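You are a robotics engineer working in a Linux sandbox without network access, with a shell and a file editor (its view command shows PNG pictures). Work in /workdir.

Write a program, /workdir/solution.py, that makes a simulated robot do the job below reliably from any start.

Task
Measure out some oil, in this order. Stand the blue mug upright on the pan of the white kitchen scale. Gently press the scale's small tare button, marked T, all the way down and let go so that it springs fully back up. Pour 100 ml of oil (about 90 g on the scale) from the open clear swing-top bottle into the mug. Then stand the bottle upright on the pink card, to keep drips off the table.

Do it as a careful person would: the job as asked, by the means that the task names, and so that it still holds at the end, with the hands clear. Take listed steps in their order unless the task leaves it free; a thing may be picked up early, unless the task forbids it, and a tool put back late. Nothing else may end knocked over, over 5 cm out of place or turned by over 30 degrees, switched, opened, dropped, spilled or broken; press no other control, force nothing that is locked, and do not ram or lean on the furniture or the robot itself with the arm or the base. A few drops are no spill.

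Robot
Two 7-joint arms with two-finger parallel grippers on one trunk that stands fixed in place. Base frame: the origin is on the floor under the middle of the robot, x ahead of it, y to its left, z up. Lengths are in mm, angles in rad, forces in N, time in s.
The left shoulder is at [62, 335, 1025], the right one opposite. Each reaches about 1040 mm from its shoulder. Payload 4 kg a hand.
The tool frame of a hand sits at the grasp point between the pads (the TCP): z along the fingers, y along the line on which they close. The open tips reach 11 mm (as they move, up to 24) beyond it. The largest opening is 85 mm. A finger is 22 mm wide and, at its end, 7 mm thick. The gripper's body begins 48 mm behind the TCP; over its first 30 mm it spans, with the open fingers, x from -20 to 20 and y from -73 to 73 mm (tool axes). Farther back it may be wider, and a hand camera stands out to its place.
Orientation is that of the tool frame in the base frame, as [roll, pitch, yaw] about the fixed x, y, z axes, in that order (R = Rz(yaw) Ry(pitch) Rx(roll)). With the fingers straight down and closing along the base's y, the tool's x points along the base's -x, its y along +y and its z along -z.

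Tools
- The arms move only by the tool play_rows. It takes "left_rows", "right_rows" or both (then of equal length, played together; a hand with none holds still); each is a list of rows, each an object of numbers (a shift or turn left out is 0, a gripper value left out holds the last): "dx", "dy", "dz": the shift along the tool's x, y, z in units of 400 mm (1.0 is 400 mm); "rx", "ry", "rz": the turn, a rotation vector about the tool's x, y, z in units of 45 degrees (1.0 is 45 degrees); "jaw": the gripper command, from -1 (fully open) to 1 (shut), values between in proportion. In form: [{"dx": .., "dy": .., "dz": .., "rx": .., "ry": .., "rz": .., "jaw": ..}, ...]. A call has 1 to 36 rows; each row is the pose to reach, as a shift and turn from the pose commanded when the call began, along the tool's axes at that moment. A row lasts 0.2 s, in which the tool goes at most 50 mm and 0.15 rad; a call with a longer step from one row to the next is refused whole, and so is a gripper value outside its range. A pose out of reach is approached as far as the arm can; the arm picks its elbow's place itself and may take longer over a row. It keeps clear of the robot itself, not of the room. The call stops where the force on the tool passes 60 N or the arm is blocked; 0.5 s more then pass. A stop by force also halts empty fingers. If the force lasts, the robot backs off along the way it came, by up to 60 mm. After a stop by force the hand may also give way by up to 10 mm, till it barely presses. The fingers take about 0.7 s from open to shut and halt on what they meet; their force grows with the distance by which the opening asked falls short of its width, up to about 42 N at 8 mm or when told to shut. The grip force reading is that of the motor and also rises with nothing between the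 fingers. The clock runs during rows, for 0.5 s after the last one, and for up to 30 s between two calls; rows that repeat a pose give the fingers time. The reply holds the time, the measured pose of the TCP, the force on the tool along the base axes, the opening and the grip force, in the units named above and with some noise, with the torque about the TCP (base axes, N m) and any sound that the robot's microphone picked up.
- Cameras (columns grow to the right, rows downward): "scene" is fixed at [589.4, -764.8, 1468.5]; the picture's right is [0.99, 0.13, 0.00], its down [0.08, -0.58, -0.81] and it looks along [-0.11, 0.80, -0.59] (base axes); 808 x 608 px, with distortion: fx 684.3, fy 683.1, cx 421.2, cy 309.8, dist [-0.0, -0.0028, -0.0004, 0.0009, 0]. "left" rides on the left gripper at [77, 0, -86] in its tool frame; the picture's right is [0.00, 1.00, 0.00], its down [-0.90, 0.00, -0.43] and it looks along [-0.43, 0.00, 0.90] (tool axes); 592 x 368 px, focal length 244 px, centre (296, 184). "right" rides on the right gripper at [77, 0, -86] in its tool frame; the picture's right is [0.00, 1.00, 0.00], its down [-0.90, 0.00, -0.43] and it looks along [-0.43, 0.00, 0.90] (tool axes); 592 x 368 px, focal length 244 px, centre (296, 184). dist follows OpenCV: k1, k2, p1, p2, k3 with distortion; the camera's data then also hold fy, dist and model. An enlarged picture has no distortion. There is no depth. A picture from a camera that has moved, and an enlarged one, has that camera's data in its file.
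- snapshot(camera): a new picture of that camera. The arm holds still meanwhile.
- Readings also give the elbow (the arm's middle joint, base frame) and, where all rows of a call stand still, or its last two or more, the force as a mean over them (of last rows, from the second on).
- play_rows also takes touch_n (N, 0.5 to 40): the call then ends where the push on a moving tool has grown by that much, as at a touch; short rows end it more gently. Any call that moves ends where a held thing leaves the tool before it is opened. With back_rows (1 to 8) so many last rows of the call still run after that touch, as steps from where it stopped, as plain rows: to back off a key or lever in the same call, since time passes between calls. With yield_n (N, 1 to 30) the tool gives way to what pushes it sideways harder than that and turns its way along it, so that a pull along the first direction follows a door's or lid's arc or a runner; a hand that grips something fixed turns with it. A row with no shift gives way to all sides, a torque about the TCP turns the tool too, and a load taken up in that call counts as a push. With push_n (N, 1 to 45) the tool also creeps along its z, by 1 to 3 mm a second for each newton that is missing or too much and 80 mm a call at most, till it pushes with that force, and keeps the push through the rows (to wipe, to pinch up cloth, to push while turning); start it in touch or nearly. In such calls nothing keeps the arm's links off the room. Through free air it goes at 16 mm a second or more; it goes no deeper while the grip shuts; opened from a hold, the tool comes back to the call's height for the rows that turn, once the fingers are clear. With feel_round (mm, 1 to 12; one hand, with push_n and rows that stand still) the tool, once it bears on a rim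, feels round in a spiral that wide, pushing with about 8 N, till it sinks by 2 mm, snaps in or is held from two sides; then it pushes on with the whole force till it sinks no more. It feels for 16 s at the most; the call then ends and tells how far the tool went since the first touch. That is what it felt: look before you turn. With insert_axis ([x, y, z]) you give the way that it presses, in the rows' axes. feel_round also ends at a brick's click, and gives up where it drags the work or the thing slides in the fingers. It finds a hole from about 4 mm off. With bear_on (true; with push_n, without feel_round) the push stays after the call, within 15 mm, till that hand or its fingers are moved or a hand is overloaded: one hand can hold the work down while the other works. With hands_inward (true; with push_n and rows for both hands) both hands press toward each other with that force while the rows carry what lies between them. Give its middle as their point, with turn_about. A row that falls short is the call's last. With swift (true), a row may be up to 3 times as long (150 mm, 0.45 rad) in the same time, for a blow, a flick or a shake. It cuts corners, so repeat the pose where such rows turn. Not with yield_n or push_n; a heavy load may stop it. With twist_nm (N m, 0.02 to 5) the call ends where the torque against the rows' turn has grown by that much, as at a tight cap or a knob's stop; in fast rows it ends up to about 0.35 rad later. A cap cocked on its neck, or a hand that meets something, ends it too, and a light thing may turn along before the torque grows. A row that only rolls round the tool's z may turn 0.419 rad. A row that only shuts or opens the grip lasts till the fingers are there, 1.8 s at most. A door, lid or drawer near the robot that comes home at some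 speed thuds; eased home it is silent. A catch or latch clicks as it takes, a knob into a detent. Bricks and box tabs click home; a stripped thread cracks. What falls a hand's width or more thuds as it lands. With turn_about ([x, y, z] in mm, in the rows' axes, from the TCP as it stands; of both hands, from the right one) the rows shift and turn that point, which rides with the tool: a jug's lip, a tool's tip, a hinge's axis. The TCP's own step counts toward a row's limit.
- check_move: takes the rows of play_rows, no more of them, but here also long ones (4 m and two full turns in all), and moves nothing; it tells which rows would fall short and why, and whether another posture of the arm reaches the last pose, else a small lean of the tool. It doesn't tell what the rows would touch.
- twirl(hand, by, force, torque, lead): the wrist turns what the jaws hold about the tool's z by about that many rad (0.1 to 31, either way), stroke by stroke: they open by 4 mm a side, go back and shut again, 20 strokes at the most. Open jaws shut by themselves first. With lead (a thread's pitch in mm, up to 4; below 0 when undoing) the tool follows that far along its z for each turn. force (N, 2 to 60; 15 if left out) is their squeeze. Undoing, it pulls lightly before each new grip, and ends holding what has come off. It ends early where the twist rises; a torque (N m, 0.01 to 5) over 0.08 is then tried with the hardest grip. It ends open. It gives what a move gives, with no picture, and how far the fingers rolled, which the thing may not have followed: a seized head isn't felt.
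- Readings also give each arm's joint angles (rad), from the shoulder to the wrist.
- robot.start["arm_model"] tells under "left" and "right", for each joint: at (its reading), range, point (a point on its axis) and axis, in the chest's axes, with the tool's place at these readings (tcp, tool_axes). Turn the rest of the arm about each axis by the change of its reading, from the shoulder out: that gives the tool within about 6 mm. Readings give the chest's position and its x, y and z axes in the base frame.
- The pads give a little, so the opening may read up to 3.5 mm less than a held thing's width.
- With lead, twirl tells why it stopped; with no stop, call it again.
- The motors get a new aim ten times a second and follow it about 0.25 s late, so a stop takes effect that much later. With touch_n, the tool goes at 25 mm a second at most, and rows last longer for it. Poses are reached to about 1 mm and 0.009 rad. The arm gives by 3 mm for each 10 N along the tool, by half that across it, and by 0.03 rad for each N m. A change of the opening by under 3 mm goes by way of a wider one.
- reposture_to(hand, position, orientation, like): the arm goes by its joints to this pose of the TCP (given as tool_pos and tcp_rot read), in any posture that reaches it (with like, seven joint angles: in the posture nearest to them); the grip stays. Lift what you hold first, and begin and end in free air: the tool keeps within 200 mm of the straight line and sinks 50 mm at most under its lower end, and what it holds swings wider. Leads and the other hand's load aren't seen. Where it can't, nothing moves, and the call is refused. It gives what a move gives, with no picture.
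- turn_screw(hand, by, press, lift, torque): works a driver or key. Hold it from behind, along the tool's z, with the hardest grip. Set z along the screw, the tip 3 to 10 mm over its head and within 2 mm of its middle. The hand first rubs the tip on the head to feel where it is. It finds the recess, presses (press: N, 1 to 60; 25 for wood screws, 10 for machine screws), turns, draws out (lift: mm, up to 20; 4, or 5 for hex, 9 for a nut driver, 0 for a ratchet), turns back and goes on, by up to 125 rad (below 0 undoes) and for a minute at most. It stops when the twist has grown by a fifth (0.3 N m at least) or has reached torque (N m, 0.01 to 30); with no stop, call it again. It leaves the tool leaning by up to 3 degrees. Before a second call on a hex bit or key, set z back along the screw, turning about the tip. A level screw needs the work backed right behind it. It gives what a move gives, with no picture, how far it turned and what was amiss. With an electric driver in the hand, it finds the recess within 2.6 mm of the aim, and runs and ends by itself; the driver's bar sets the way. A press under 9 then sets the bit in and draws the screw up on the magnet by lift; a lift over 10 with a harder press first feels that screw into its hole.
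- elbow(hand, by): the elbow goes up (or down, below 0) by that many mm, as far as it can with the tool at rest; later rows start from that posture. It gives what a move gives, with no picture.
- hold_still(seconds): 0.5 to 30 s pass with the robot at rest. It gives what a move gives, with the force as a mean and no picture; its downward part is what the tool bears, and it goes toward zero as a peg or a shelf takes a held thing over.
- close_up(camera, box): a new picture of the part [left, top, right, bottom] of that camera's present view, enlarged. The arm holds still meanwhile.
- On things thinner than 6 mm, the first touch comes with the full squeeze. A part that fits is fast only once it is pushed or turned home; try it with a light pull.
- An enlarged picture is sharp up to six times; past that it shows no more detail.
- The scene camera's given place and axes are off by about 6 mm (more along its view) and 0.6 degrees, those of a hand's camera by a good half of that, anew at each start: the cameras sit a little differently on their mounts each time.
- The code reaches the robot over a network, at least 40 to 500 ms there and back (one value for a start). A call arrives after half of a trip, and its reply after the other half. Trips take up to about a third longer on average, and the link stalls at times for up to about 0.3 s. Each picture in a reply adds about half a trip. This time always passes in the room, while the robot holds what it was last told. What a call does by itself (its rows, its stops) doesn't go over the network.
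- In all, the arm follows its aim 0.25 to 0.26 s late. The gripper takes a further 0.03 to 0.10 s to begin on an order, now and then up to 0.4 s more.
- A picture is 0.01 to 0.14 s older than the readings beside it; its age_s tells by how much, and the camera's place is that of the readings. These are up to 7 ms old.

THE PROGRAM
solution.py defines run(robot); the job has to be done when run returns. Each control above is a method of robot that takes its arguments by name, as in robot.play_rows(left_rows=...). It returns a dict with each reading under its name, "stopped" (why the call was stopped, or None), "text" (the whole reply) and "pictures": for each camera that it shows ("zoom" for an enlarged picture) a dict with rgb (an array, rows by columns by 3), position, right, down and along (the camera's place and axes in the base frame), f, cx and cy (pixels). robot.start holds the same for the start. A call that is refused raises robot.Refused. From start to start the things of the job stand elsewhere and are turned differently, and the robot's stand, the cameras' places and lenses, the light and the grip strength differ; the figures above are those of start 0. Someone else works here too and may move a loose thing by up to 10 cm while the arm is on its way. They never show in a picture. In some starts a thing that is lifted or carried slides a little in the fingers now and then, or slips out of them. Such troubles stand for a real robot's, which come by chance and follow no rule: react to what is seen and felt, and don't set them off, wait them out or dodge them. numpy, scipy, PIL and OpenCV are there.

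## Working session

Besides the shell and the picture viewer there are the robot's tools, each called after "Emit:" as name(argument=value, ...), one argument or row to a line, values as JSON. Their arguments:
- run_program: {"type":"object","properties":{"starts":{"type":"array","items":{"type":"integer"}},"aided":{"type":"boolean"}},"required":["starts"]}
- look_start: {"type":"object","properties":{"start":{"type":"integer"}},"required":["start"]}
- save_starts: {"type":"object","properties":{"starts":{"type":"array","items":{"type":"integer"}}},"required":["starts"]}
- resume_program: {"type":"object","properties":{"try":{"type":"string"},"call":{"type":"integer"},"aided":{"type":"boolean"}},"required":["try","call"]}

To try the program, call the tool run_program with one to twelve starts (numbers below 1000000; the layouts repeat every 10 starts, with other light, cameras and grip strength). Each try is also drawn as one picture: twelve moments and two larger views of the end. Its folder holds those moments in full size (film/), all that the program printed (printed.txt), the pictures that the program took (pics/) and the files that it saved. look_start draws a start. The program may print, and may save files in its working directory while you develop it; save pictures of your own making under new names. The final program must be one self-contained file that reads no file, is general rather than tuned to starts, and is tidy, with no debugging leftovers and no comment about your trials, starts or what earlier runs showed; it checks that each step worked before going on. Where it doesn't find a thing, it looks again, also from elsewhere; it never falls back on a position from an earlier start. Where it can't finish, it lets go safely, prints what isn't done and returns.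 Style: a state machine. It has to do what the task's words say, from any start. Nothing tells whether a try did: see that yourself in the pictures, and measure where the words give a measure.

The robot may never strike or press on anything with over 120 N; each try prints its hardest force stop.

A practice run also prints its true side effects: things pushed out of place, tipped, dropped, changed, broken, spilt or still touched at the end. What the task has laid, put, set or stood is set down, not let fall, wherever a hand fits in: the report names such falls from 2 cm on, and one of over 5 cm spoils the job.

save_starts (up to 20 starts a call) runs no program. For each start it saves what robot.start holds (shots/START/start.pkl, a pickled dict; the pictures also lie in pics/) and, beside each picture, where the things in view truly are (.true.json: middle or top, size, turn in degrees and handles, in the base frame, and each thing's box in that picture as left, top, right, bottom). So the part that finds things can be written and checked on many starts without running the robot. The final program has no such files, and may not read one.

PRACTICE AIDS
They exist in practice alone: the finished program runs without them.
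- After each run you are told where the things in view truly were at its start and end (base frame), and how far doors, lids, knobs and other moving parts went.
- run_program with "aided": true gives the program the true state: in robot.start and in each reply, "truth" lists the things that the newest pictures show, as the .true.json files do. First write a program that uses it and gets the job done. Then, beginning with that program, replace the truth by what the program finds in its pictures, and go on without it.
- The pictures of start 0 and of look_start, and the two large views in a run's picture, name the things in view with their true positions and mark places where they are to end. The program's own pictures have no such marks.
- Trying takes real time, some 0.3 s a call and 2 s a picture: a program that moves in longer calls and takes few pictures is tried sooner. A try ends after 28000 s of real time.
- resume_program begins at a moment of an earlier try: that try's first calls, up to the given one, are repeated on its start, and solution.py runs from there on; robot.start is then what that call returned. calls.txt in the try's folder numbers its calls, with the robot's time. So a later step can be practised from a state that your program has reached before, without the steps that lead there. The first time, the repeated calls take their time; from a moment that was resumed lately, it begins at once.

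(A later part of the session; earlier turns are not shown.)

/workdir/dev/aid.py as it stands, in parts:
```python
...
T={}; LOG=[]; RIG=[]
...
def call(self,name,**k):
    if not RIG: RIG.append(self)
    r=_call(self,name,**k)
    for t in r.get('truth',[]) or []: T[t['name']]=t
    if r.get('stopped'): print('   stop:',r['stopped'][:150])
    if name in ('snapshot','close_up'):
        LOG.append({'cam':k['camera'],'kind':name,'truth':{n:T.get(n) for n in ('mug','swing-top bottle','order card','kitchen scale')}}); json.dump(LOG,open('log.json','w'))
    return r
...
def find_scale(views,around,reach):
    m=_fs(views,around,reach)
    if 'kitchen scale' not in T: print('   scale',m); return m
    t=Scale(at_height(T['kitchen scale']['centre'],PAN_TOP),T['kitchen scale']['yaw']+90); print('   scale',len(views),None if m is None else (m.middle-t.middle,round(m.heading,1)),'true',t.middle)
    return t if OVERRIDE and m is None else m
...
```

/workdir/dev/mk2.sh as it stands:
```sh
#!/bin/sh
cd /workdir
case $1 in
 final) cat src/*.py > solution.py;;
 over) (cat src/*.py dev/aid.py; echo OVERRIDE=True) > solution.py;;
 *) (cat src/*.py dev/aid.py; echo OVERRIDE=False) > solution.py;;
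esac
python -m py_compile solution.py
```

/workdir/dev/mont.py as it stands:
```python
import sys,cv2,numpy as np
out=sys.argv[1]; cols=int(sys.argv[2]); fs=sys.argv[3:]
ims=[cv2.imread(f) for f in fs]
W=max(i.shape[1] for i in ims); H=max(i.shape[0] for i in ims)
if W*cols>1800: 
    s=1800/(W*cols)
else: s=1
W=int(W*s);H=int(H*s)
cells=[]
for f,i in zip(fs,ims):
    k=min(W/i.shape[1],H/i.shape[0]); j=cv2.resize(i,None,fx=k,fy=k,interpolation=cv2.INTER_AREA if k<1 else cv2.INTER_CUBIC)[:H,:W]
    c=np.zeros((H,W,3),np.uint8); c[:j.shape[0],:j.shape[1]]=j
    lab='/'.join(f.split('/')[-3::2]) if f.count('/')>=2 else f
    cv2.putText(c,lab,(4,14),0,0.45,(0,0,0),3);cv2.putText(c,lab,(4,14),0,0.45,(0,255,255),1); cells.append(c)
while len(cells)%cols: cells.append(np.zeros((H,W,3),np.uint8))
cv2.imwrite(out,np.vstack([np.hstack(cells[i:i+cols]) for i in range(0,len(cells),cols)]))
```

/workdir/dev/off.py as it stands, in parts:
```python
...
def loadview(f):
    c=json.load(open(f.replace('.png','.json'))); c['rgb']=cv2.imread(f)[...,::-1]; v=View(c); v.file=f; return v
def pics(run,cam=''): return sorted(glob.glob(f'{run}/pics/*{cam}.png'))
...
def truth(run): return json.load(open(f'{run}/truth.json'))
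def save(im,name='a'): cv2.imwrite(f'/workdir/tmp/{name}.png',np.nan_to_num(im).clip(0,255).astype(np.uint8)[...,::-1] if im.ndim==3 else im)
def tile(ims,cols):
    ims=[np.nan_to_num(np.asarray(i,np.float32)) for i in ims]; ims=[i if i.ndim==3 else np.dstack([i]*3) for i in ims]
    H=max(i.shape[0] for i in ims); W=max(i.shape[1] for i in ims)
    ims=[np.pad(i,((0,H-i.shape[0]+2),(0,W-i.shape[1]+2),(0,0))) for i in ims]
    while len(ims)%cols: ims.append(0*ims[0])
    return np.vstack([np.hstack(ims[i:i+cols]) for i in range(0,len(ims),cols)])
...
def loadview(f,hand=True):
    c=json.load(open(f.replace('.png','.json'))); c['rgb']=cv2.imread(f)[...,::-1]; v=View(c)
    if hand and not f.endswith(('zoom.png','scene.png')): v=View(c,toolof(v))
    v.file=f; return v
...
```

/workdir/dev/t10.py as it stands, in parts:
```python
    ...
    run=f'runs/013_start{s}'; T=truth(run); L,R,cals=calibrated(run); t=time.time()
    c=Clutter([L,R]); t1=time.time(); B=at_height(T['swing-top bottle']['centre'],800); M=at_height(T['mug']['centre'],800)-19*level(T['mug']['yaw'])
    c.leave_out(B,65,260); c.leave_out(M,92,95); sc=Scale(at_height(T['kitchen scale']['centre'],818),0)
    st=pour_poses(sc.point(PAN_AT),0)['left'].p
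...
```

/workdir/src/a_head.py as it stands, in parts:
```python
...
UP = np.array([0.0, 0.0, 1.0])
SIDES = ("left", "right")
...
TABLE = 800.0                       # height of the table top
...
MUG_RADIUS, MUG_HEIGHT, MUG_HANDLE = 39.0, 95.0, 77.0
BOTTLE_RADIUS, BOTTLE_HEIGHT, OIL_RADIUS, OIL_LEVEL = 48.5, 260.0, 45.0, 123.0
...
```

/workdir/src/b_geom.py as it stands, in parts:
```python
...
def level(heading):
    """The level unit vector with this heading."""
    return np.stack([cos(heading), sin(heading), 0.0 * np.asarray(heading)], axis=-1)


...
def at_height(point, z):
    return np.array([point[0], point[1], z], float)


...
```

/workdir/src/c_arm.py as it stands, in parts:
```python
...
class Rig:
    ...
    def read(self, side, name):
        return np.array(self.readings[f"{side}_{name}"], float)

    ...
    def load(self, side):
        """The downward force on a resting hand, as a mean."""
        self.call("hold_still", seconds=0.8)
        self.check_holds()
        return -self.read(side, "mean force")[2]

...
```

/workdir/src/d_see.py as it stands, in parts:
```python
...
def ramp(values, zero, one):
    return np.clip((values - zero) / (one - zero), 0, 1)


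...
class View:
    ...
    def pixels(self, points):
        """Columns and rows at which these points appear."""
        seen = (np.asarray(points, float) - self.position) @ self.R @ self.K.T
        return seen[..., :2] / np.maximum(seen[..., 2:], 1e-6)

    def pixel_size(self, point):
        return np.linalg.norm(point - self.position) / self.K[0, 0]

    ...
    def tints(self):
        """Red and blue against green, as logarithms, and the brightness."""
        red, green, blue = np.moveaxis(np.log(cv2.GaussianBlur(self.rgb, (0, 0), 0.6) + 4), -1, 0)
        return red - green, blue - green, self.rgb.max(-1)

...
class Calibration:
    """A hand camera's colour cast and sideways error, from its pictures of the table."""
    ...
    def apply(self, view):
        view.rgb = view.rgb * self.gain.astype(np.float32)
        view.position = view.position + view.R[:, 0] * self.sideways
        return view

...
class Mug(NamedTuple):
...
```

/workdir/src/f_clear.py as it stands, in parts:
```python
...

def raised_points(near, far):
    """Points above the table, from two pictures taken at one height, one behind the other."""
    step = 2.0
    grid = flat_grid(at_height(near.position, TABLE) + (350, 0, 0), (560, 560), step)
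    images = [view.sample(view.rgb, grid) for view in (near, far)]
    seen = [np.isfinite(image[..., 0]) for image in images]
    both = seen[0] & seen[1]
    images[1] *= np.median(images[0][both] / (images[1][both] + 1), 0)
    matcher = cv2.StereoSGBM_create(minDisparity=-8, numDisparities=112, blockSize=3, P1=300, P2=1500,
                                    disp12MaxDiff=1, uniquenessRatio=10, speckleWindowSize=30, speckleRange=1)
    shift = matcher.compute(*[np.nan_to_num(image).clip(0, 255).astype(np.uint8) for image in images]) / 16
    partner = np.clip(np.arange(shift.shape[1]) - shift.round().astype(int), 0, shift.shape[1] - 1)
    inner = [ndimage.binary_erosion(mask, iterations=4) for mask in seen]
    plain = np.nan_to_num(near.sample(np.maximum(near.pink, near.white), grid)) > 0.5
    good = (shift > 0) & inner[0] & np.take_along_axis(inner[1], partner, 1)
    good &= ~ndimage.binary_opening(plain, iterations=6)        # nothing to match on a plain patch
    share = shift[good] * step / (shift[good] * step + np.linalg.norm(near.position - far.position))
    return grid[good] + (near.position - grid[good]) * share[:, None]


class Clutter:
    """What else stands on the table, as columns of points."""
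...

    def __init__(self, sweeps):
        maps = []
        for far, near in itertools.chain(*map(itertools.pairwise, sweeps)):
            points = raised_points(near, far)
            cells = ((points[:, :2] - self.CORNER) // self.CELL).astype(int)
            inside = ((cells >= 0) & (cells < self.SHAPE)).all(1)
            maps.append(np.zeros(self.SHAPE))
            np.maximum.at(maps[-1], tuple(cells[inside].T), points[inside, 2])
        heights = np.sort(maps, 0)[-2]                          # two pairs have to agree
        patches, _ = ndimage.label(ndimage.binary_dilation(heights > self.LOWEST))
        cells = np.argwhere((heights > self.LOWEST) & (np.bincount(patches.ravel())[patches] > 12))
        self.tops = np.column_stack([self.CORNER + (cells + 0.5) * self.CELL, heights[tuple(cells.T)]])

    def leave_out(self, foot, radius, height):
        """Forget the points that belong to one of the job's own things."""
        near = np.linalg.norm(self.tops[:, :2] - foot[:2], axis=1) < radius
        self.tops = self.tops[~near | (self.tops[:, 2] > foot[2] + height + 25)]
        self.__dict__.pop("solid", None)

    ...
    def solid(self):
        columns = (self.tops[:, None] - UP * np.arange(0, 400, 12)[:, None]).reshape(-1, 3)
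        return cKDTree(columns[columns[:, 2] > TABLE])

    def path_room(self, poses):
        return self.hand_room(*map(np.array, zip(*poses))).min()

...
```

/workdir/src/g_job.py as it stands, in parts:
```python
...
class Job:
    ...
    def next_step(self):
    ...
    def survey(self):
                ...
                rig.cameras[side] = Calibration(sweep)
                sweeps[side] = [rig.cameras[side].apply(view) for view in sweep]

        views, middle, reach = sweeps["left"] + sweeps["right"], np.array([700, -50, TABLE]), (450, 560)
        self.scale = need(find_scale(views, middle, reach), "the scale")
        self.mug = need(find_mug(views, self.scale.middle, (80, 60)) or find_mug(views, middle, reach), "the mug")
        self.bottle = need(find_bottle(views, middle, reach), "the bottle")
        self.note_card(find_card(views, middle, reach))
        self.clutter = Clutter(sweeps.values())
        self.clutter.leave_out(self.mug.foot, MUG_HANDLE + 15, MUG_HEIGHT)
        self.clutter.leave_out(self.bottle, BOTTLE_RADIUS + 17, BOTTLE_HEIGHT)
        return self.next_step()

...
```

View /workdir/tmp/a.png

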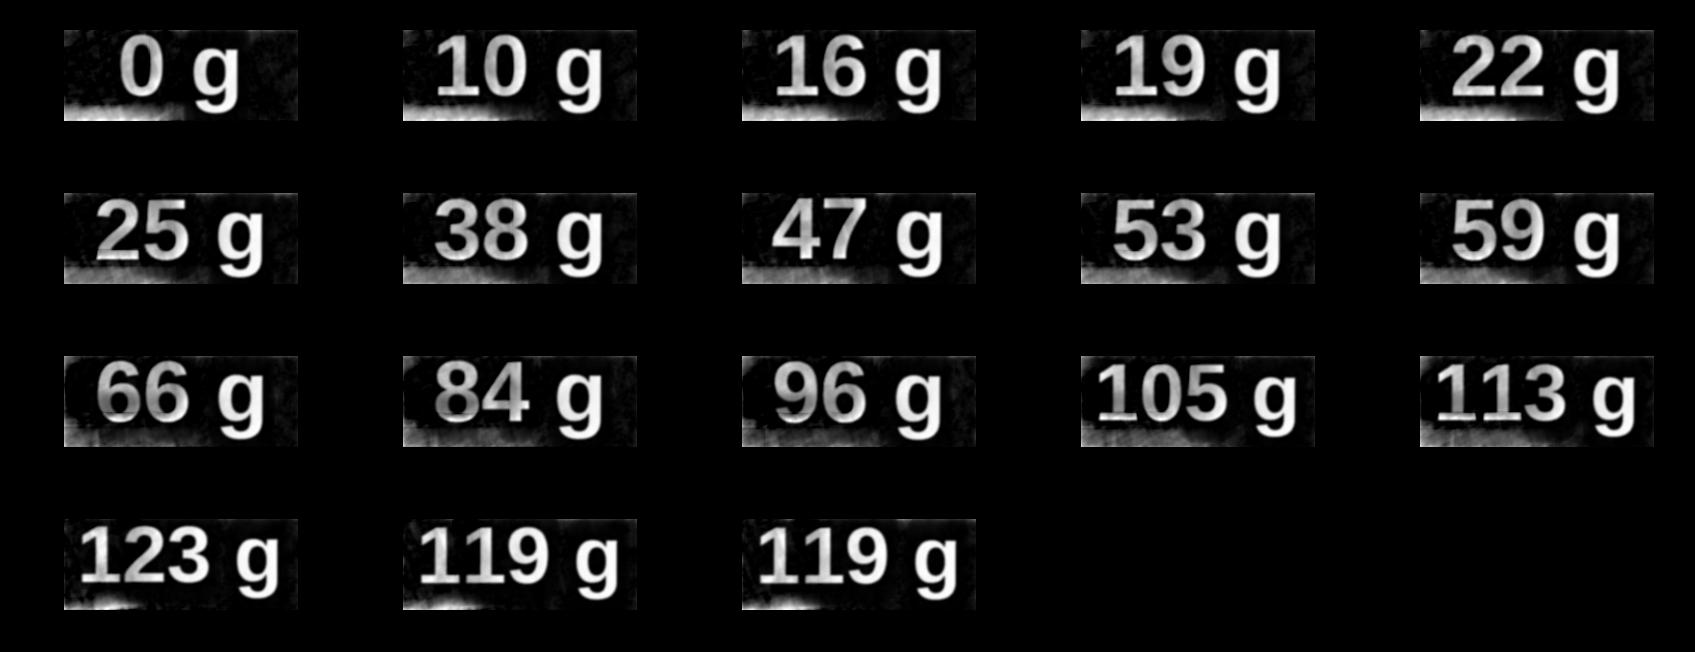

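```bash
cd /workdir && python -c "
import json; print(list(json.load(open('runs/013_start30/truth.json'))))"
sed -i "s/at_height(T\['kitchen scale'\]\['centre'\],818)/at_height(T['kitchen scale pan']['top'],818)-[18,0,0]/" dev/t10.py
sed -i "s/if 'kitchen scale' not in T/if 'kitchen scale pan' not in T/; s/t=Scale(at_height(T\['kitchen scale'\]\['centre'\],PAN_TOP),T\['kitchen scale'\]\['yaw'\]+90)/t=Scale(at_height(T['kitchen scale pan']['top'],PAN_TOP)-[18,0,0],0.0)/; s/'order card','kitchen scale')/'order card','kitchen scale pan')/" dev/aid.py; python dev/t10.py
```

```text
['mug', 'kitchen scale pan', 'kitchen scale tare button', 'swing-top bottle', 'order card', 'wire lever', 'bottle stopper', 'bottle cap', 'oil bottle', 'candle', 'dropper cap', 'lemon sign', 'dropper bottle']
6.826951265335083 0.38614416122436523 79 2.721610401440312 2.8357089929830366 -11.32833242195911
5.822279930114746 0.880955696105957 53 50.19785072062936 8.238876447349632 3.364624277799379
5.075170040130615 0.6850545406341553 54 25.038703658618772 17.397647909466386 4.059490104071521
5.277967691421509 0.8105566501617432 58 17.47346283285593 7.755346547881558 20.493950075460532
```

View /workdir/tmp/a.png

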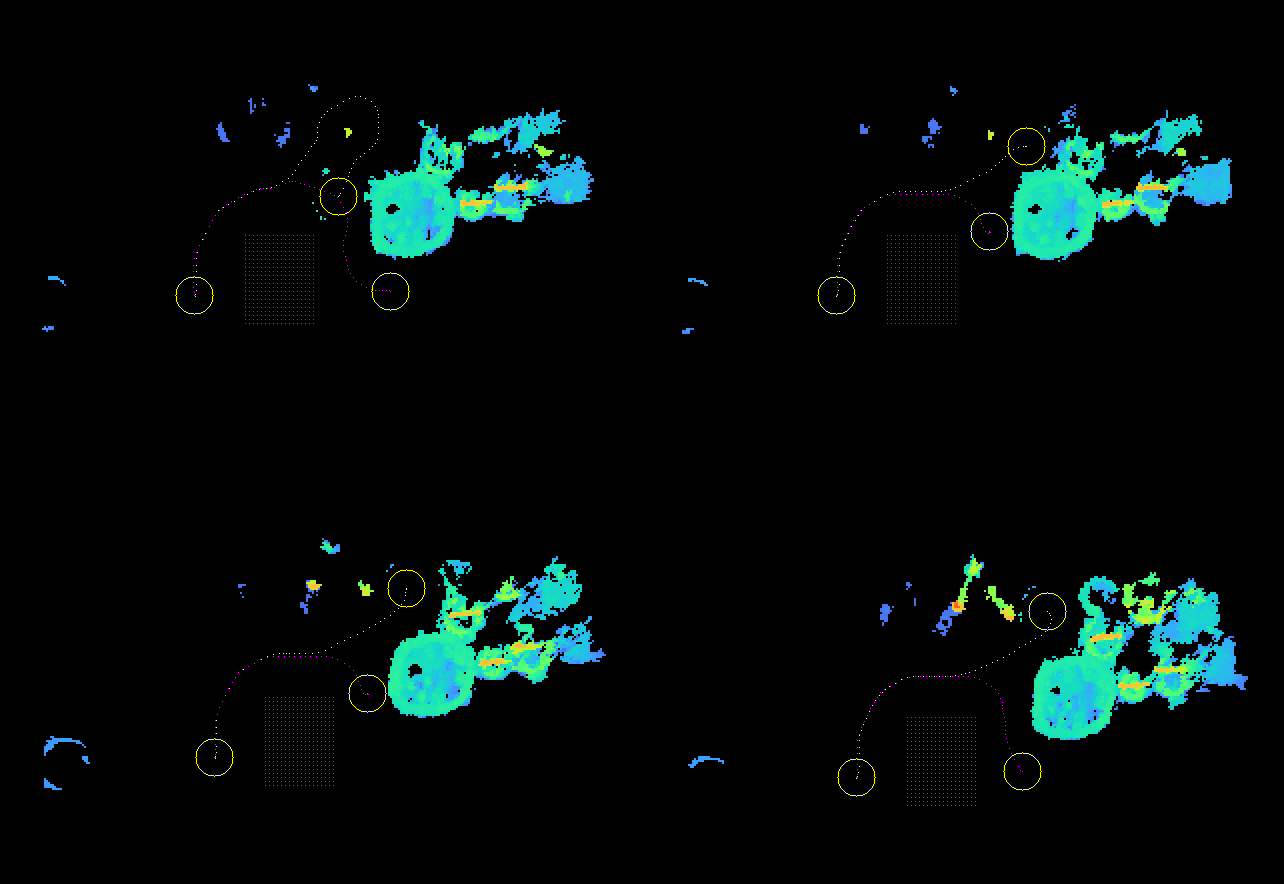

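```bash
cd /workdir && python - <<'E'
s=open('src/f_clear.py').read()
s=s.replace('''def raised_points(near, far):
    """Points above the table, from two pictures taken at one height, one behind the other."""
''','''def behind(view, grid, step, things):
    """The part of a grid on the table that upright things, each (foot, radius, height), hide."""
    mask = np.zeros(grid.shape[:2], np.uint8)
    for foot, radius, height in things:
        for point in np.linspace(foot, foot + UP * height, 16):
            spread = (view.position[2] - TABLE) / (view.position[2] - point[2])
            middle = (view.position + (point - view.position) * spread - grid[0, 0]) / step
            cv2.circle(mask, middle[:2].astype(int).tolist(), int(radius * spread / step), 1, -1)
    return mask > 0


def raised_points(near, far, left_out):
    """Points above the table, from two pictures taken at one height, one behind the other."""
''')
s=s.replace('''    inner = [ndimage.binary_erosion(mask, iterations=4) for mask in seen]
''','''    inner = [ndimage.binary_erosion(mask, iterations=4) & ~behind(view, grid, step, left_out)
             for view, mask in zip((near, far), seen)]
''')
s=s.replace("def __init__(self, sweeps):\n","def __init__(self, sweeps, mug, bottle):\n        left_out = [(mug.foot, MUG_HANDLE + 10, MUG_HEIGHT), (bottle, BOTTLE_RADIUS + 12, BOTTLE_HEIGHT - 45),\n                    (bottle, 38, BOTTLE_HEIGHT + 5)]\n").replace("raised_points(near, far)\n","raised_points(near, far, left_out)\n")
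a=s.index('\n    def leave_out'); b=s.index('    def path_room')
s=s[:a]+'''        columns = (self.tops[:, None] - UP * np.arange(0, 400, 12)[:, None]).reshape(-1, 3)
        self.solid = cKDTree(columns[columns[:, 2] > TABLE])

'''+s[b:]
open('src/f_clear.py','w').write(s)
g=open('src/g_job.py').read()
a=g.index('        self.clutter = Clutter(');b=g.index('        return self.next_step()',a)
g=g[:a]+'        self.clutter = Clutter(sweeps.values(), self.mug, self.bottle)\n'+g[b:]
open('src/g_job.py','w').write(g)
t=open('dev/t10.py').read()
t=t.replace("c=Clutter([L,R]); t1=time.time(); ","").replace("c.leave_out(B,65,260); c.leave_out(M,92,95);","c=Clutter([L,R],Mug(M,0),B); t1=time.time();")
open('dev/t10.py','w').write(t)
E
python dev/t10.py; dev/mk2.sh over
```

```text
6.422048807144165 0.3519470691680908 43 60.0 37.07160744078611 19.567794957098528
5.406347274780273 0.6515214443206787 52 57.280621284740064 21.5619799414048 3.364624277799379
5.677510023117065 0.8609998226165771 53 26.143327106318935 27.35949855937804 4.059490104071521
5.17192530632019 0.7800042629241943 57 26.73726496658545 9.487067523716007 20.493950075460532
```

Emit:
run_program(
  starts=[40,46],
  aided=true,
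)

```text
start 40: the program ran to its end; ended at 521 s after 277 calls; force stops 0; side effects: none; picture: runs/014_start40/film.png
truly, at the start (base frame, mm): mug middle [422.0, -268.0, 847.0], turned 123.0 degrees; kitchen scale pan top [618.0, 100.0, 818.0], turned -90.0 degrees; kitchen scale tare button middle [514.0, 45.0, 819.0], slid to -0.0 (shut 0.0, open 2.0); swing-top bottle middle [809.0, -47.0, 930.0], turned 7.0 degrees; order card middle [572.0, -176.0, 800.0], turned -26.0 degrees; kitchen scale middle [600.0, 100.0, 809.0], turned -90.0 degrees
truly, at the end (base frame, mm): mug middle [621.0, 80.0, 865.0], turned -75.0 degrees; kitchen scale tare button middle [514.0, 45.0, 819.0], slid to -0.0 (shut 0.0, open 2.0); swing-top bottle middle [805.0, -51.0, 930.0], turned 7.0 degrees; order card middle [572.0, -176.0, 800.0], turned -26.0 degrees; bottle stopper middle [778.0, -24.0, 996.0], turned to 115.0 degrees (shut 0.0, open 115.0); wire lever middle [820.0, -66.0, 1017.0], turned to 1.0 degrees (shut 34.0, open 0.0); dropper cap middle [733.0, -178.0, 875.0], turned -134.0 degrees; oil bottle middle [782.0, -203.0, 904.0], turned -161.0 degrees; dropper cap middle [705.0, -203.0, 875.0], turned -117.0 degrees; dropper cap middle [745.0, -220.0, 875.0], turned 73.0 degrees; kitchen scale middle [600.0, 100.0, 809.0], turned -90.0 degrees; candle middle [973.0, -69.0, 1067.0], turned -90.0 degrees; bottle cap middle [707.0, -245.0, 913.0], turned 3.0 degrees; oil bottle middle [769.0, -180.0, 845.0], turned -42.0 degrees; bottle cap middle [818.0, -224.0, 913.0], turned 123.0 degrees; dropper bottle middle [705.0, -203.0, 853.0], turned -117.0 degrees
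truly, parts that move: kitchen scale tare button slides from 0 (shut) to 2 (open) mm: -0 at the start, -0 to 2 on the way, -0 at the end; bottle stopper turns from 0 (shut) to 115 (open) degrees: 115 at the start, 115 to 115 on the way, 115 at the end; wire lever turns from 34 (shut) to 0 (open) degrees: 0.1 at the start, 0.1 to 1 on the way, 1 at the end; tool drawer slides from 0 (shut) to 310 (open) mm: 0 at the start, 0 to 0 on the way, 0 at the end
.9    6.7 1041. ] 85.2 [ 0.9  1.1  0.   1.1 -1.5 -1.4  1. ]
[312.2] survey
   scale 14 (array([-1., -3.,  0.]), 0.0) true [600. 100. 818.]
   mug 14 (array([-0.2, -3.1,  0. ]), -48) true [616.1  98.4 818. ] -75.0
   bottle 14 [-2. -3.  0.] true [807. -50. 800.]
   card 14 [ 0.8 -2.4  0. ] true [ 572. -176.  800.]
[338.9] take_bottle
    merits [0.83, 0.82, 0.87, 0.82, 0.89, 0.85, 0.94, 0.91, 0.96]
    choose_neck_grasp [-30]
   bottle 1 [-19.    7.5   0. ] true [807. -50. 800.]
   bottle 1 [2.5 5.  0. ] true [807. -50. 800.]
Trouble in take_bottle: the right hand fell short of its aim
[371.6] let_go
   stop: stopped in row 6 (right hand): the force on the tool changed by as much as was asked; the commanded pose now lies on the row's line, as far along as t
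    set_down right [ 712.     6.  1040.2] 85.1 [ 0.9  1.1  0.   1.1 -1.5 -1.4  1. ]
[381.6] survey
   scale 14 (array([-1., -3.,  0.]), 0.0) true [600. 100. 818.]
   mug 14 (array([-0.5, -3.1,  0. ]), -3) true [616.1  98.4 818. ] -75.0
   bottle 14 [-5.5 -5.   0. ] true [806. -50. 800.]
   card 14 [ 0.4 -2.2  0. ] true [ 572. -176.  800.]
[408.3] take_bottle
    merits [0.83, 0.82, 0.86, 0.82, 0.89, 0.85, 0.94, 0.9, 0.96]
    choose_neck_grasp [-30]
   bottle 1 [-18.    6.5   0. ] true [806. -50. 800.]
   bottle 1 [-7.5 -5.   0. ] true [806. -50. 800.]
Trouble in take_bottle: the right hand fell short of its aim
[440.9] let_go
   stop: stopped in row 6 (right hand): the force on the tool changed by as much as was asked; the commanded pose now lies on the row's line, as far along as t
    set_down right [ 711.8    5.8 1040.6] 85.0 [ 0.9  1.1  0.   1.1 -1.5 -1.4  1. ]
[450.9] survey
   scale 14 (array([ 0., -3.,  0.]), 0.0) true [600. 100. 818.]
   mug 14 (array([ 0.5, -3.1,  0. ]), -51) true [616.1  98.4 818. ] -75.0
   bottle 14 [ 0.  -4.5  0. ] true [804. -52. 800.]
   card 14 [ 1. -4.  0.] true [ 572. -176.  800.]
[477.8] take_bottle
    merits [0.83, 0.81, 0.86, 0.82, 0.89, 0.85, 0.93, 0.9, 0.96]
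    choose_neck_grasp [-30]
   bottle 1 [-16.5   6.5   0. ] true [804. -52. 800.]
   bottle 1 [-3. 10.  0.] true [804. -52. 800.]
Trouble in take_bottle: the right hand fell short of its aim
[511.0] let_go
   stop: stopped in row 5 (right hand): the force on the tool changed by as much as was asked; the commanded pose now lies on the row's line, as far along as t
    set_down right [ 709.2    3.3 1039. ] 85.3 [ 0.9  1.1  0.   1.2 -1.5 -1.4  0.9]
Not done: pouring (0 g so far); standing the bottle on the card

start 46: the program ran to its end; ended at 450 s after 245 calls; force stops 0; side effects: oil flask tipped; spilled 361 ml or g; oil flask was dropped, not set down; something was spilt; picture: runs/014_start46/film.png
truly, at the start (base frame, mm): mug middle [362.0, -213.0, 847.0], turned -66.0 degrees; kitchen scale pan top [518.0, 50.0, 818.0], turned -90.0 degrees; kitchen scale tare button middle [414.0, -5.0, 819.0], slid to -0.0 (shut 0.0, open 2.0); swing-top bottle middle [876.0, -213.0, 930.0], turned -167.0 degrees; order card middle [476.0, -152.0, 800.0], turned -93.0 degrees; kitchen scale middle [500.0, 50.0, 809.0], turned -90.0 degrees; bottle cap middle [607.0, -295.0, 913.0], turned 3.0 degrees; dropper cap middle [633.0, -228.0, 875.0], turned -134.0 degrees; dropper cap middle [605.0, -253.0, 875.0], turned -117.0 degrees; bottle cap middle [653.0, -351.0, 913.0], turned 162.0 degrees; dropper cap middle [645.0, -270.0, 875.0], turned 73.0 degrees; bottle cap middle [647.0, -309.0, 894.0], turned 108.0 degrees; bottle cap middle [669.0, -230.0, 878.0], turned -42.0 degrees; dropper bottle middle [633.0, -228.0, 853.0], turned -134.0 degrees; oregano sprig middle [767.0, 53.0, 810.0], turned 90.0 degrees; oil bottle middle [682.0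, -253.0, 904.0], turned -161.0 degrees
truly, at the end (base frame, mm): mug middle [537.0, 46.0, 865.0], turned -9.0 degrees; kitchen scale pan top [518.0, 50.0, 818.0], turned -90.0 degrees; kitchen scale tare button middle [414.0, -5.0, 819.0], slid to -0.0 (shut 0.0, open 2.0); swing-top bottle middle [652.0, -16.0, 848.0], turned -3.0 degrees; order card middle [476.0, -152.0, 800.0], turned -93.0 degrees; bottle stopper middle [619.0, 54.0, 862.0], turned to 112.2 degrees (shut 0.0, open 115.0); kitchen scale middle [500.0, 50.0, 809.0], turned -90.0 degrees; wire lever middle [676.0, 70.0, 841.0], turned to 0.3 degrees (shut 34.0, open 0.0); dropper cap middle [632.0, -228.0, 875.0], turned -134.0 degrees; dropper cap middle [604.0, -254.0, 875.0], turned -116.0 degrees; oil bottle middle [681.0, -253.0, 904.0], turned -161.0 degrees; dropper bottle middle [632.0, -228.0, 853.0], turned -134.0 degrees; dropper cap middle [645.0, -270.0, 875.0], turned 73.0 degrees; oregano sprig middle [767.0, 53.0, 810.0], turned 90.0 degrees; dropper bottle middle [604.0, -254.0, 853.0], turned -116.0 degrees; bottle cap middle [606.0, -296.0, 913.0], turned 6.0 degrees
truly, parts that move: kitchen scale tare button slides from 0 (shut) to 2 (open) mm: -0 at the start, -0 to 2 on the way, -0 at the end; wire lever turns from 34 (shut) to 0 (open) degrees: 0.1 at the start, 0.1 to 1.2 on the way, 0.3 at the end; bottle stopper turns from 0 (shut) to 115 (open) degrees: 115 at the start, 112.2 to 115 on the way, 112.2 at the end; lavender jar clasp turns from 184 (shut) to 9 (open) degrees: 9 at the start, 9 to 9 on the way, 9 at the end; tool drawer slides from 0 (shut) to 310 (open) mm: 0 at the start, 0 to 0 on the way, 0 at the end; lavender jar lid turns from 0 (shut) to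 200 (open) degrees: 200 at the start, 200 to 200 on the way, 200 at the end
uble in take_bottle: there is no free grasp on the bottle
[201.4] let_go
   stop: stopped in row 6 (right hand): the force on the tool changed by as much as was asked; the commanded pose now lies on the row's line, as far along as t
    set_down right [ 531.7 -218.8 1189.2] 85.4 [ 0.  -0.  -0.3  2.5 -0.2 -1.   0.1]
[212.9] survey
   scale 14 (array([ 2., -1.,  0.]), 0.0) true [500.  50. 818.]
   mug 14 (array([ 3. , -0.2,  0. ]), 129) true [518.2  49.  818. ] -9.0
   bottle 14 None true [654. -16. 800.]
   card 14 [ 3.1 -1.3  0. ] true [ 476. -152.  800.]
[237.4] take_bottle
    merits [0.33, -2.87, 0.59, -2.87, 0.72, 0.08, 0.72, 0.49, 0.48]
    choose_neck_grasp [-20]
   bottle 1 None true [652. -16. 800.]
   bottle 1 None true [652. -16. 800.]
Trouble in take_bottle: the right hand closed on 0 mm, not 35
[267.9] let_go
[272.6] survey
   scale 14 (array([ 2., -2.,  0.]), 0.0) true [500.  50. 818.]
   mug 14 (array([ 2.6, -0.4,  0. ]), -114) true [518.2  49.  818. ] -9.0
   bottle 14 [  22.5 -473.5    0. ] true [652. -16. 800.]
   card 14 [ 2.6 -1.6  0. ] true [ 476. -152.  800.]
[299.8] take_bottle
    merits [0.32, -2.87, 0.58, -2.87, 0.71, 0.07, 0.74, 0.48, 0.5]
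    choose_neck_grasp [-20]
   bottle 1 None true [652. -16. 800.]
   bottle 1 None true [652. -16. 800.]
Trouble in take_bottle: the right hand closed on 0 mm, not 35
[333.4] let_go
[337.9] survey
   scale 14 (array([ 1.1, -2.3,  0. ]), 1.0) true [500.  50. 818.]
   mug 14 (array([ 3.6, -1. ,  0. ]), -111) true [518.2  49.  818. ] -9.0
   bottle 14 [  35.  -488.5    0. ] true [652. -16. 800.]
   card 14 [ 2.3 -1.2  0. ] true [ 476. -152.  800.]
[363.5] take_bottle
    merits [0.33, -2.87, 0.59, -2.87, 0.72, 0.07, 0.63, 0.49, 0.39]
    choose_neck_grasp [-10]
   bottle 1 None true [652. -16. 800.]
   bottle 1 None true [652. -16. 800.]
Trouble in take_bottle: the right hand closed on 0 mm, not 35
[389.6] let_go
[394.2] survey
   scale 14 (array([ 2., -2.,  0.]), 0.0) true [500.  50. 818.]
   mug 14 (array([ 3. , -0.4,  0. ]), 129) true [518.2  49.  818. ] -9.0
   bottle 14 [  26. -472.    0.] true [652. -16. 800.]
   card 14 [ 3.1 -1.   0. ] true [ 476. -152.  800.]
[419.8] take_bottle
    merits [0.33, -2.87, 0.58, -2.87, 0.71, 0.07, 0.69, 0.48, 0.45]
    choose_neck_grasp [-10]
   bottle 1 None true [652. -16. 800.]
   bottle 1 None true [652. -16. 800.]
Trouble in take_bottle: the right hand closed on 0 mm, not 35
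[445.4] let_go
Not done: pouring (0 g so far); standing the bottle on the card
```

```bash
cd /workdir && head -42 runs/014_start40/printed.txt | cut -c1-200; echo; head -42 runs/014_start46/printed.txt | cut -c1-200; sed -n 58,72p runs/014_start40/calls.txt | cut -c1-200
```

```text
[0.0] survey
   scale 14 (array([-2., -3.,  0.]), 0.0) true [600. 100. 818.]
   mug 14 None true [ 432.3 -283.9  800. ] 123.0
   mug 14 (array([ 0.1, -3.8,  0. ]), 0) true [ 432.3 -283.9  800. ] 123.0
   bottle 14 [-2.5 -3.5  0. ] true [809. -47. 800.]
   card 14 [ 0.6 -2.8  0. ] true [ 572. -176.  800.]
[37.5] take_mug
    merits [-2.87, -2.87, -2.87, -2.87, -2.87, 1.0, -2.87, 1.0]
    choose_mug_grasp [-82, np.int64(80)]
   mug 1 None true [ 432.3 -283.9  800. ] 123.0
   mug 1 (array([-1.3, -0.6,  0. ]), 0) true [ 432.3 -283.9  800. ] 123.0
    grasp right [ 432.4 -283.9  911.4] 77.2 [ 0.1  0.4 -0.4  1.9  0.6  1.  -2.2]
[77.8] place_mug
   scale 1 (array([-2., -3.,  0.]), 0.0) true [600. 100. 818.]
   stop: stopped in row 11 (right hand): the force on the tool changed by as much as was asked; the commanded pose now lies on the row's line, as far along as 
    set_down right [608.8  59.9 996.2] 84.9 [ 0.1  1.  -1.3  0.9  0.8  1.4  0.4]
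   mug 1 (array([ 1. , -2.6,  0. ]), 0) true [616.1  98.4 818. ] -75.0
[107.8] tare
   stop: stopped in row 13 (left hand): the force on the tool changed by as much as was asked; the commanded pose now lies on the row's line, as far along as t
   t=137.2 tilt None reads 0
[142.5] take_bottle
    merits [0.84, 0.83, 0.87, 0.83, 0.9, 0.86, 0.95, 0.92, 0.97]
    choose_neck_grasp [-30]
   bottle 1 [-20.5   8.5   0. ] true [809. -47. 800.]
   bottle 1 [2.  4.5 0. ] true [809. -47. 800.]
Trouble in take_bottle: the right hand fell short of its aim
[163.9] let_go
   stop: stopped in row 5 (right hand): the force on the tool changed by as much as was asked; the commanded pose now lies on the row's line, as far along as t
    set_down right [ 714.3    8.5 1037.8] 85.1 [ 0.9  1.1  0.   1.1 -1.5 -1.4  0.9]
[174.0] survey
   scale 14 (array([-1., -3.,  0.]), 0.0) true [600. 100. 818.]
   mug 14 (array([-0.5, -3.1,  0. ]), -3) true [616.1  98.4 818. ] -75.0
   bottle 14 [-6. -6.  0.] true [809. -47. 800.]
   card 14 [ 0.4 -2.2  0. ] true [ 572. -176.  800.]
[199.9] take_bottle
    merits [0.84, 0.82, 0.87, 0.83, 0.9, 0.86, 0.94, 0.91, 0.97]
    choose_neck_grasp [-30]
   bottle 1 [-17.5   6.5   0. ] true [809. -47. 800.]
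   bottle 1 [-11.5  -2.5   0. ] true [809. -47. 800.]
Trouble in take_bottle: the right hand fell short of its aim
[232.2] let_go
   stop: stopped in row 6 (right hand): the force on the tool changed by as much as was asked; the commanded pose now lies on the row's line, as far along as t

[0.0] survey
   scale 14 (array([ 0., -1.,  0.]), 0.0) true [500.  50. 818.]
   mug 14 None true [ 354.3 -195.6  800. ] -66.0
   mug 14 (array([ 4.3, -2.5,  0. ]), 0) true [ 354.3 -195.6  800. ] -66.0
   bottle 14 [-1.5  3.5  0. ] true [ 876. -213.  800.]
   card 14 [ 2.5 -1.3  0. ] true [ 476. -152.  800.]
[35.3] take_mug
    merits [1.0, 0.97, 0.73, 0.52, 0.51, -2.87, -2.87, -2.87]
    choose_mug_grasp [-56, np.int64(0)]
   mug 1 None true [ 354.3 -195.6  800. ] -66.0
   mug 1 (array([ 0.2, -0.9,  0. ]), 0) true [ 354.3 -195.6  800. ] -66.0
    grasp right [ 354.1 -196.4  910.8] 79.5 [ 0.2  0.3 -0.7  2.1  0.7  1.  -2.3]
[73.1] place_mug
   scale 1 (array([2., 0., 0.]), 0.0) true [500.  50. 818.]
   stop: stopped in row 11 (right hand): the force on the tool changed by as much as was asked; the commanded pose now lies on the row's line, as far along as 
    set_down right [481.   48.7 995.8] 85.0 [ 0.4  0.6 -0.9  1.4  0.8  1.2 -1.4]
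   mug 1 (array([ 1.6, -0.1,  0. ]), 0) true [518.2  49.  818. ] -9.0
[97.8] tare
   stop: stopped in row 12 (left hand): the force on the tool changed by as much as was asked; the commanded pose now lies on the row's line, as far along as t
   t=125.9 tilt None reads 0
[131.1] take_bottle
    merits [0.68, 0.33, 0.61, -0.04, 0.47, -0.33, 0.19, -0.83, -0.09]
    choose_neck_grasp [10]
   bottle 1 [ 0. -2.  0.] true [ 876. -213.  800.]
   bottle 1 [ 0.5 -2.5  0. ] true [ 876. -213.  800.]
Trouble in take_bottle: the right hand fell short of its aim
[151.2] let_go
Trouble while letting go: the right hand fell short of its aim
[154.4] survey
   scale 14 (array([ 2., -3.,  0.]), -180.0) true [500.  50. 818.]
   mug 14 (array([ 3.4, -1. ,  0. ]), -111) true [518.2  49.  818. ] -9.0
   bottle 14 [29.  -1.5  0. ] true [ 223. -279.  800.]
   card 14 [ 1.9 -1.2  0. ] true [ 476. -152.  800.]
[181.9] take_bottle
    merits [-2.87, -2.87, -2.87, -2.87, -2.87, -2.87, -2.87, -2.87, -2.87]
Trouble in take_bottle: there is no free grasp on the bottle
[201.4] let_go
   stop: stopped in row 6 (right hand): the force on the tool changed by as much as was asked; the commanded pose now lies on the row's line, as far along as t
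    set_down right [ 531.7 -218.8 1189.2] 85.4 [ 0.  -0.  -0.3  2.5 -0.2 -1.   0.1]
[212.9] survey
   scale 14 (array([ 2., -1.,  0.]), 0.0) true [500.  50. 818.]
   mug 14 (array([ 3. , -0.2,  0. ]), 129) true [518.2  49.  818. ] -9.0
58 128.3 s hold_still
59 129.4 s play_rows
60 130.8 s hold_still
61 132.7 s play_rows
62 134.5 s play_rows
63 136.2 s play_rows
64 137.2 s play_rows
65 137.3 s close_up
66 139.1 s play_rows
67 142.5 s play_rows
68 149.5 s reposture_to
69 152.7 s play_rows
70 152.8 s snapshot
71 154.6 s play_rows
72 154.7 s snapshot
```

```bash
cd /workdir && ls runs/014_start40/pics | grep png | sed -n 18,32p | tr '\n' ' '; ls runs/014_start46/pics | grep png | sed -n 18,32p | tr '\n' ' '; A=($(ls runs/014_start40/pics/*right.png | sed -n '9,13p')); B=($(ls runs/014_start46/pics/*right.png | sed -n '9,13p')); python dev/mont.py tmp/a.png 3 ${A[0]} ${A[3]} ${A[4]} ${B[0]} ${B[3]} ${B[4]}
```

```text
032_right.png 035_right.png 045_left.png 056_right.png 062_left.png 082_zoom.png 088_right.png 090_right.png 108_left.png 109_right.png 111_left.png 112_right.png 115_left.png 116_right.png 118_left.png 032_right.png 035_right.png 044_left.png 055_right.png 062_left.png 081_zoom.png 087_right.png 089_right.png 103_left.png 104_right.png 106_left.png 107_right.png 109_left.png 110_right.png 112_left.png 
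```

View /workdir/tmp/a.png

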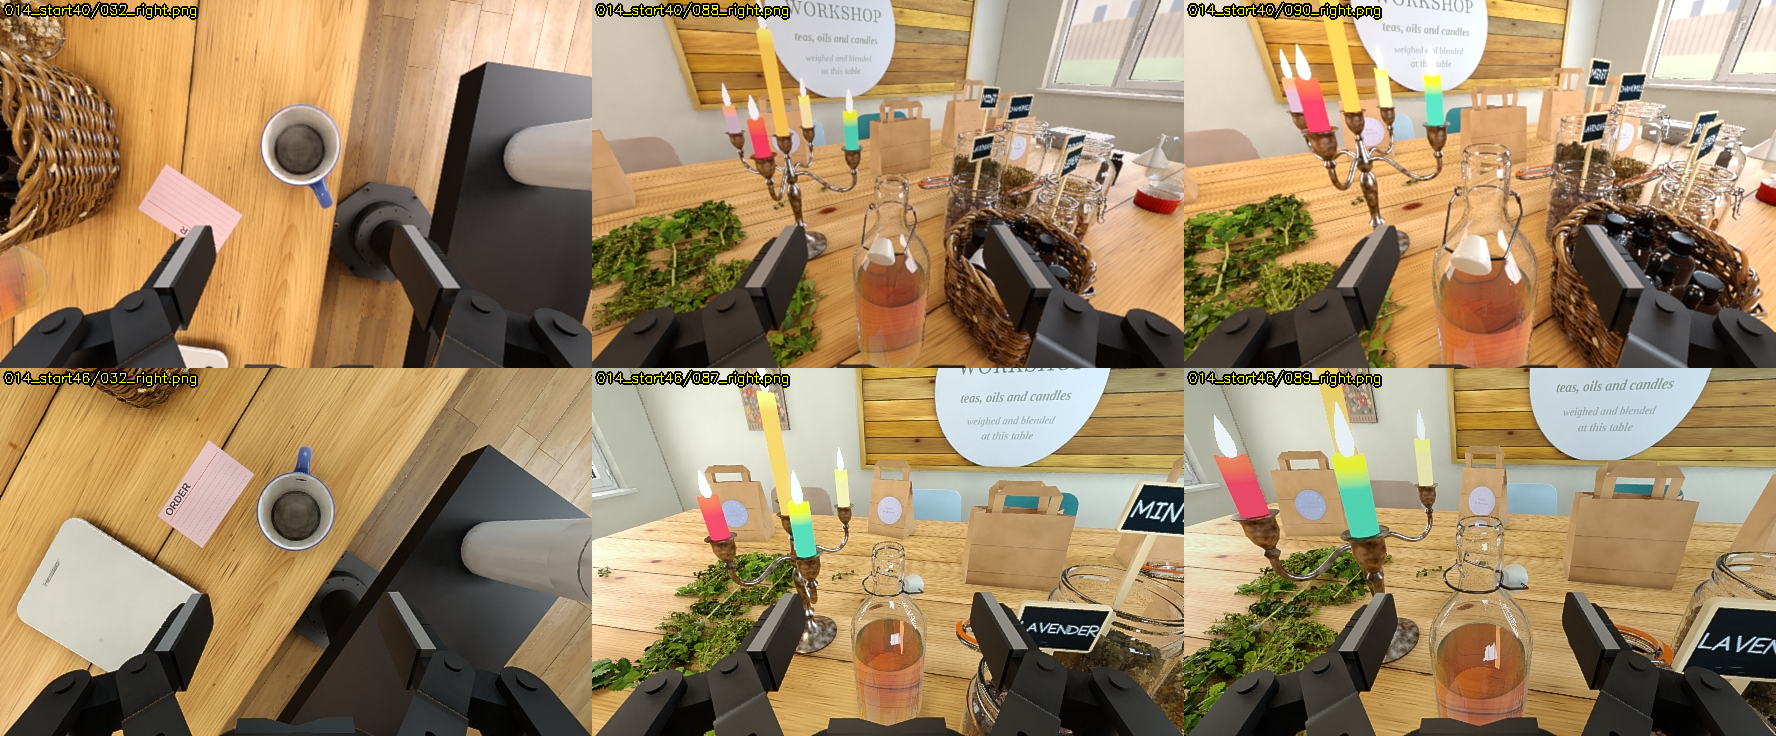

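```bash
cd /workdir && cat >> dev/off.py <<'E'
def allviews(run):
    "every picture of a harness run, calibrated, with the truth at that time"
    log=json.load(open(f'{run}/log.json')); F=[f for f in pics(run) if not os.path.basename(f).startswith('000')]
    assert len(F)==len(log),(len(F),len(log))
    V=[loadview(f) for f in F]
    for v,l in zip(V,log): v.side=l['cam']; v.kind=l['kind']; v.T=l['truth']
    for side in SIDES:
        own=[v for v in V if v.side==side]; cal=Calibration(own[:7])
        for v in own: cal.apply(v)
    return V
def tmug(v):
    m=v.T['mug']; return Mug(at_height(np.array(m['centre'])-19*level(m['yaw']),m['foot_top_z'][0]),m['yaw'])
def tbottle(v): return at_height(v.T['swing-top bottle']['centre'],800)
def crop(v,im,P,h=45,size=290):
    u,w=v.pixels(P).astype(int); im=im if im.ndim==3 else np.dstack([im*255]*3)
    im=np.where(v.clear[...,None],im,im*0.5+[60,0,0])
    if not(0<=u<592 and 0<=w<368): return np.zeros((size,size,3))
    return cv2.resize(np.pad(im,((h,h),(h,h),(0,0)))[w:w+2*h,u:u+2*h].astype(np.float32),(size,size),interpolation=cv2.INTER_CUBIC)
E
cat > dev/t11.py <<'E'
exec(open('/workdir/dev/off.py').read())
out=[]
for run in ('runs/014_start40','runs/014_start46'):
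    V=allviews(run)
    for v in (V[14],V[15],V[17]):
        P=tmug(v).foot+UP*95; h=int(75/v.pixel_size(P)); out+=[crop(v,v.rgb,P,h),crop(v,ramp(v.tints[1]-v.tints[0],-0.7,0.7),P,h)]
    for v in (V[20],V[21],V[1]):
        P=tbottle(v)+UP*150; h=int(110/v.pixel_size(P)); out+=[crop(v,v.rgb,P,h),crop(v,v.amber,P,h)]
save(tile(out,6))
E
python dev/t11.py
```

```text
(no output)
```

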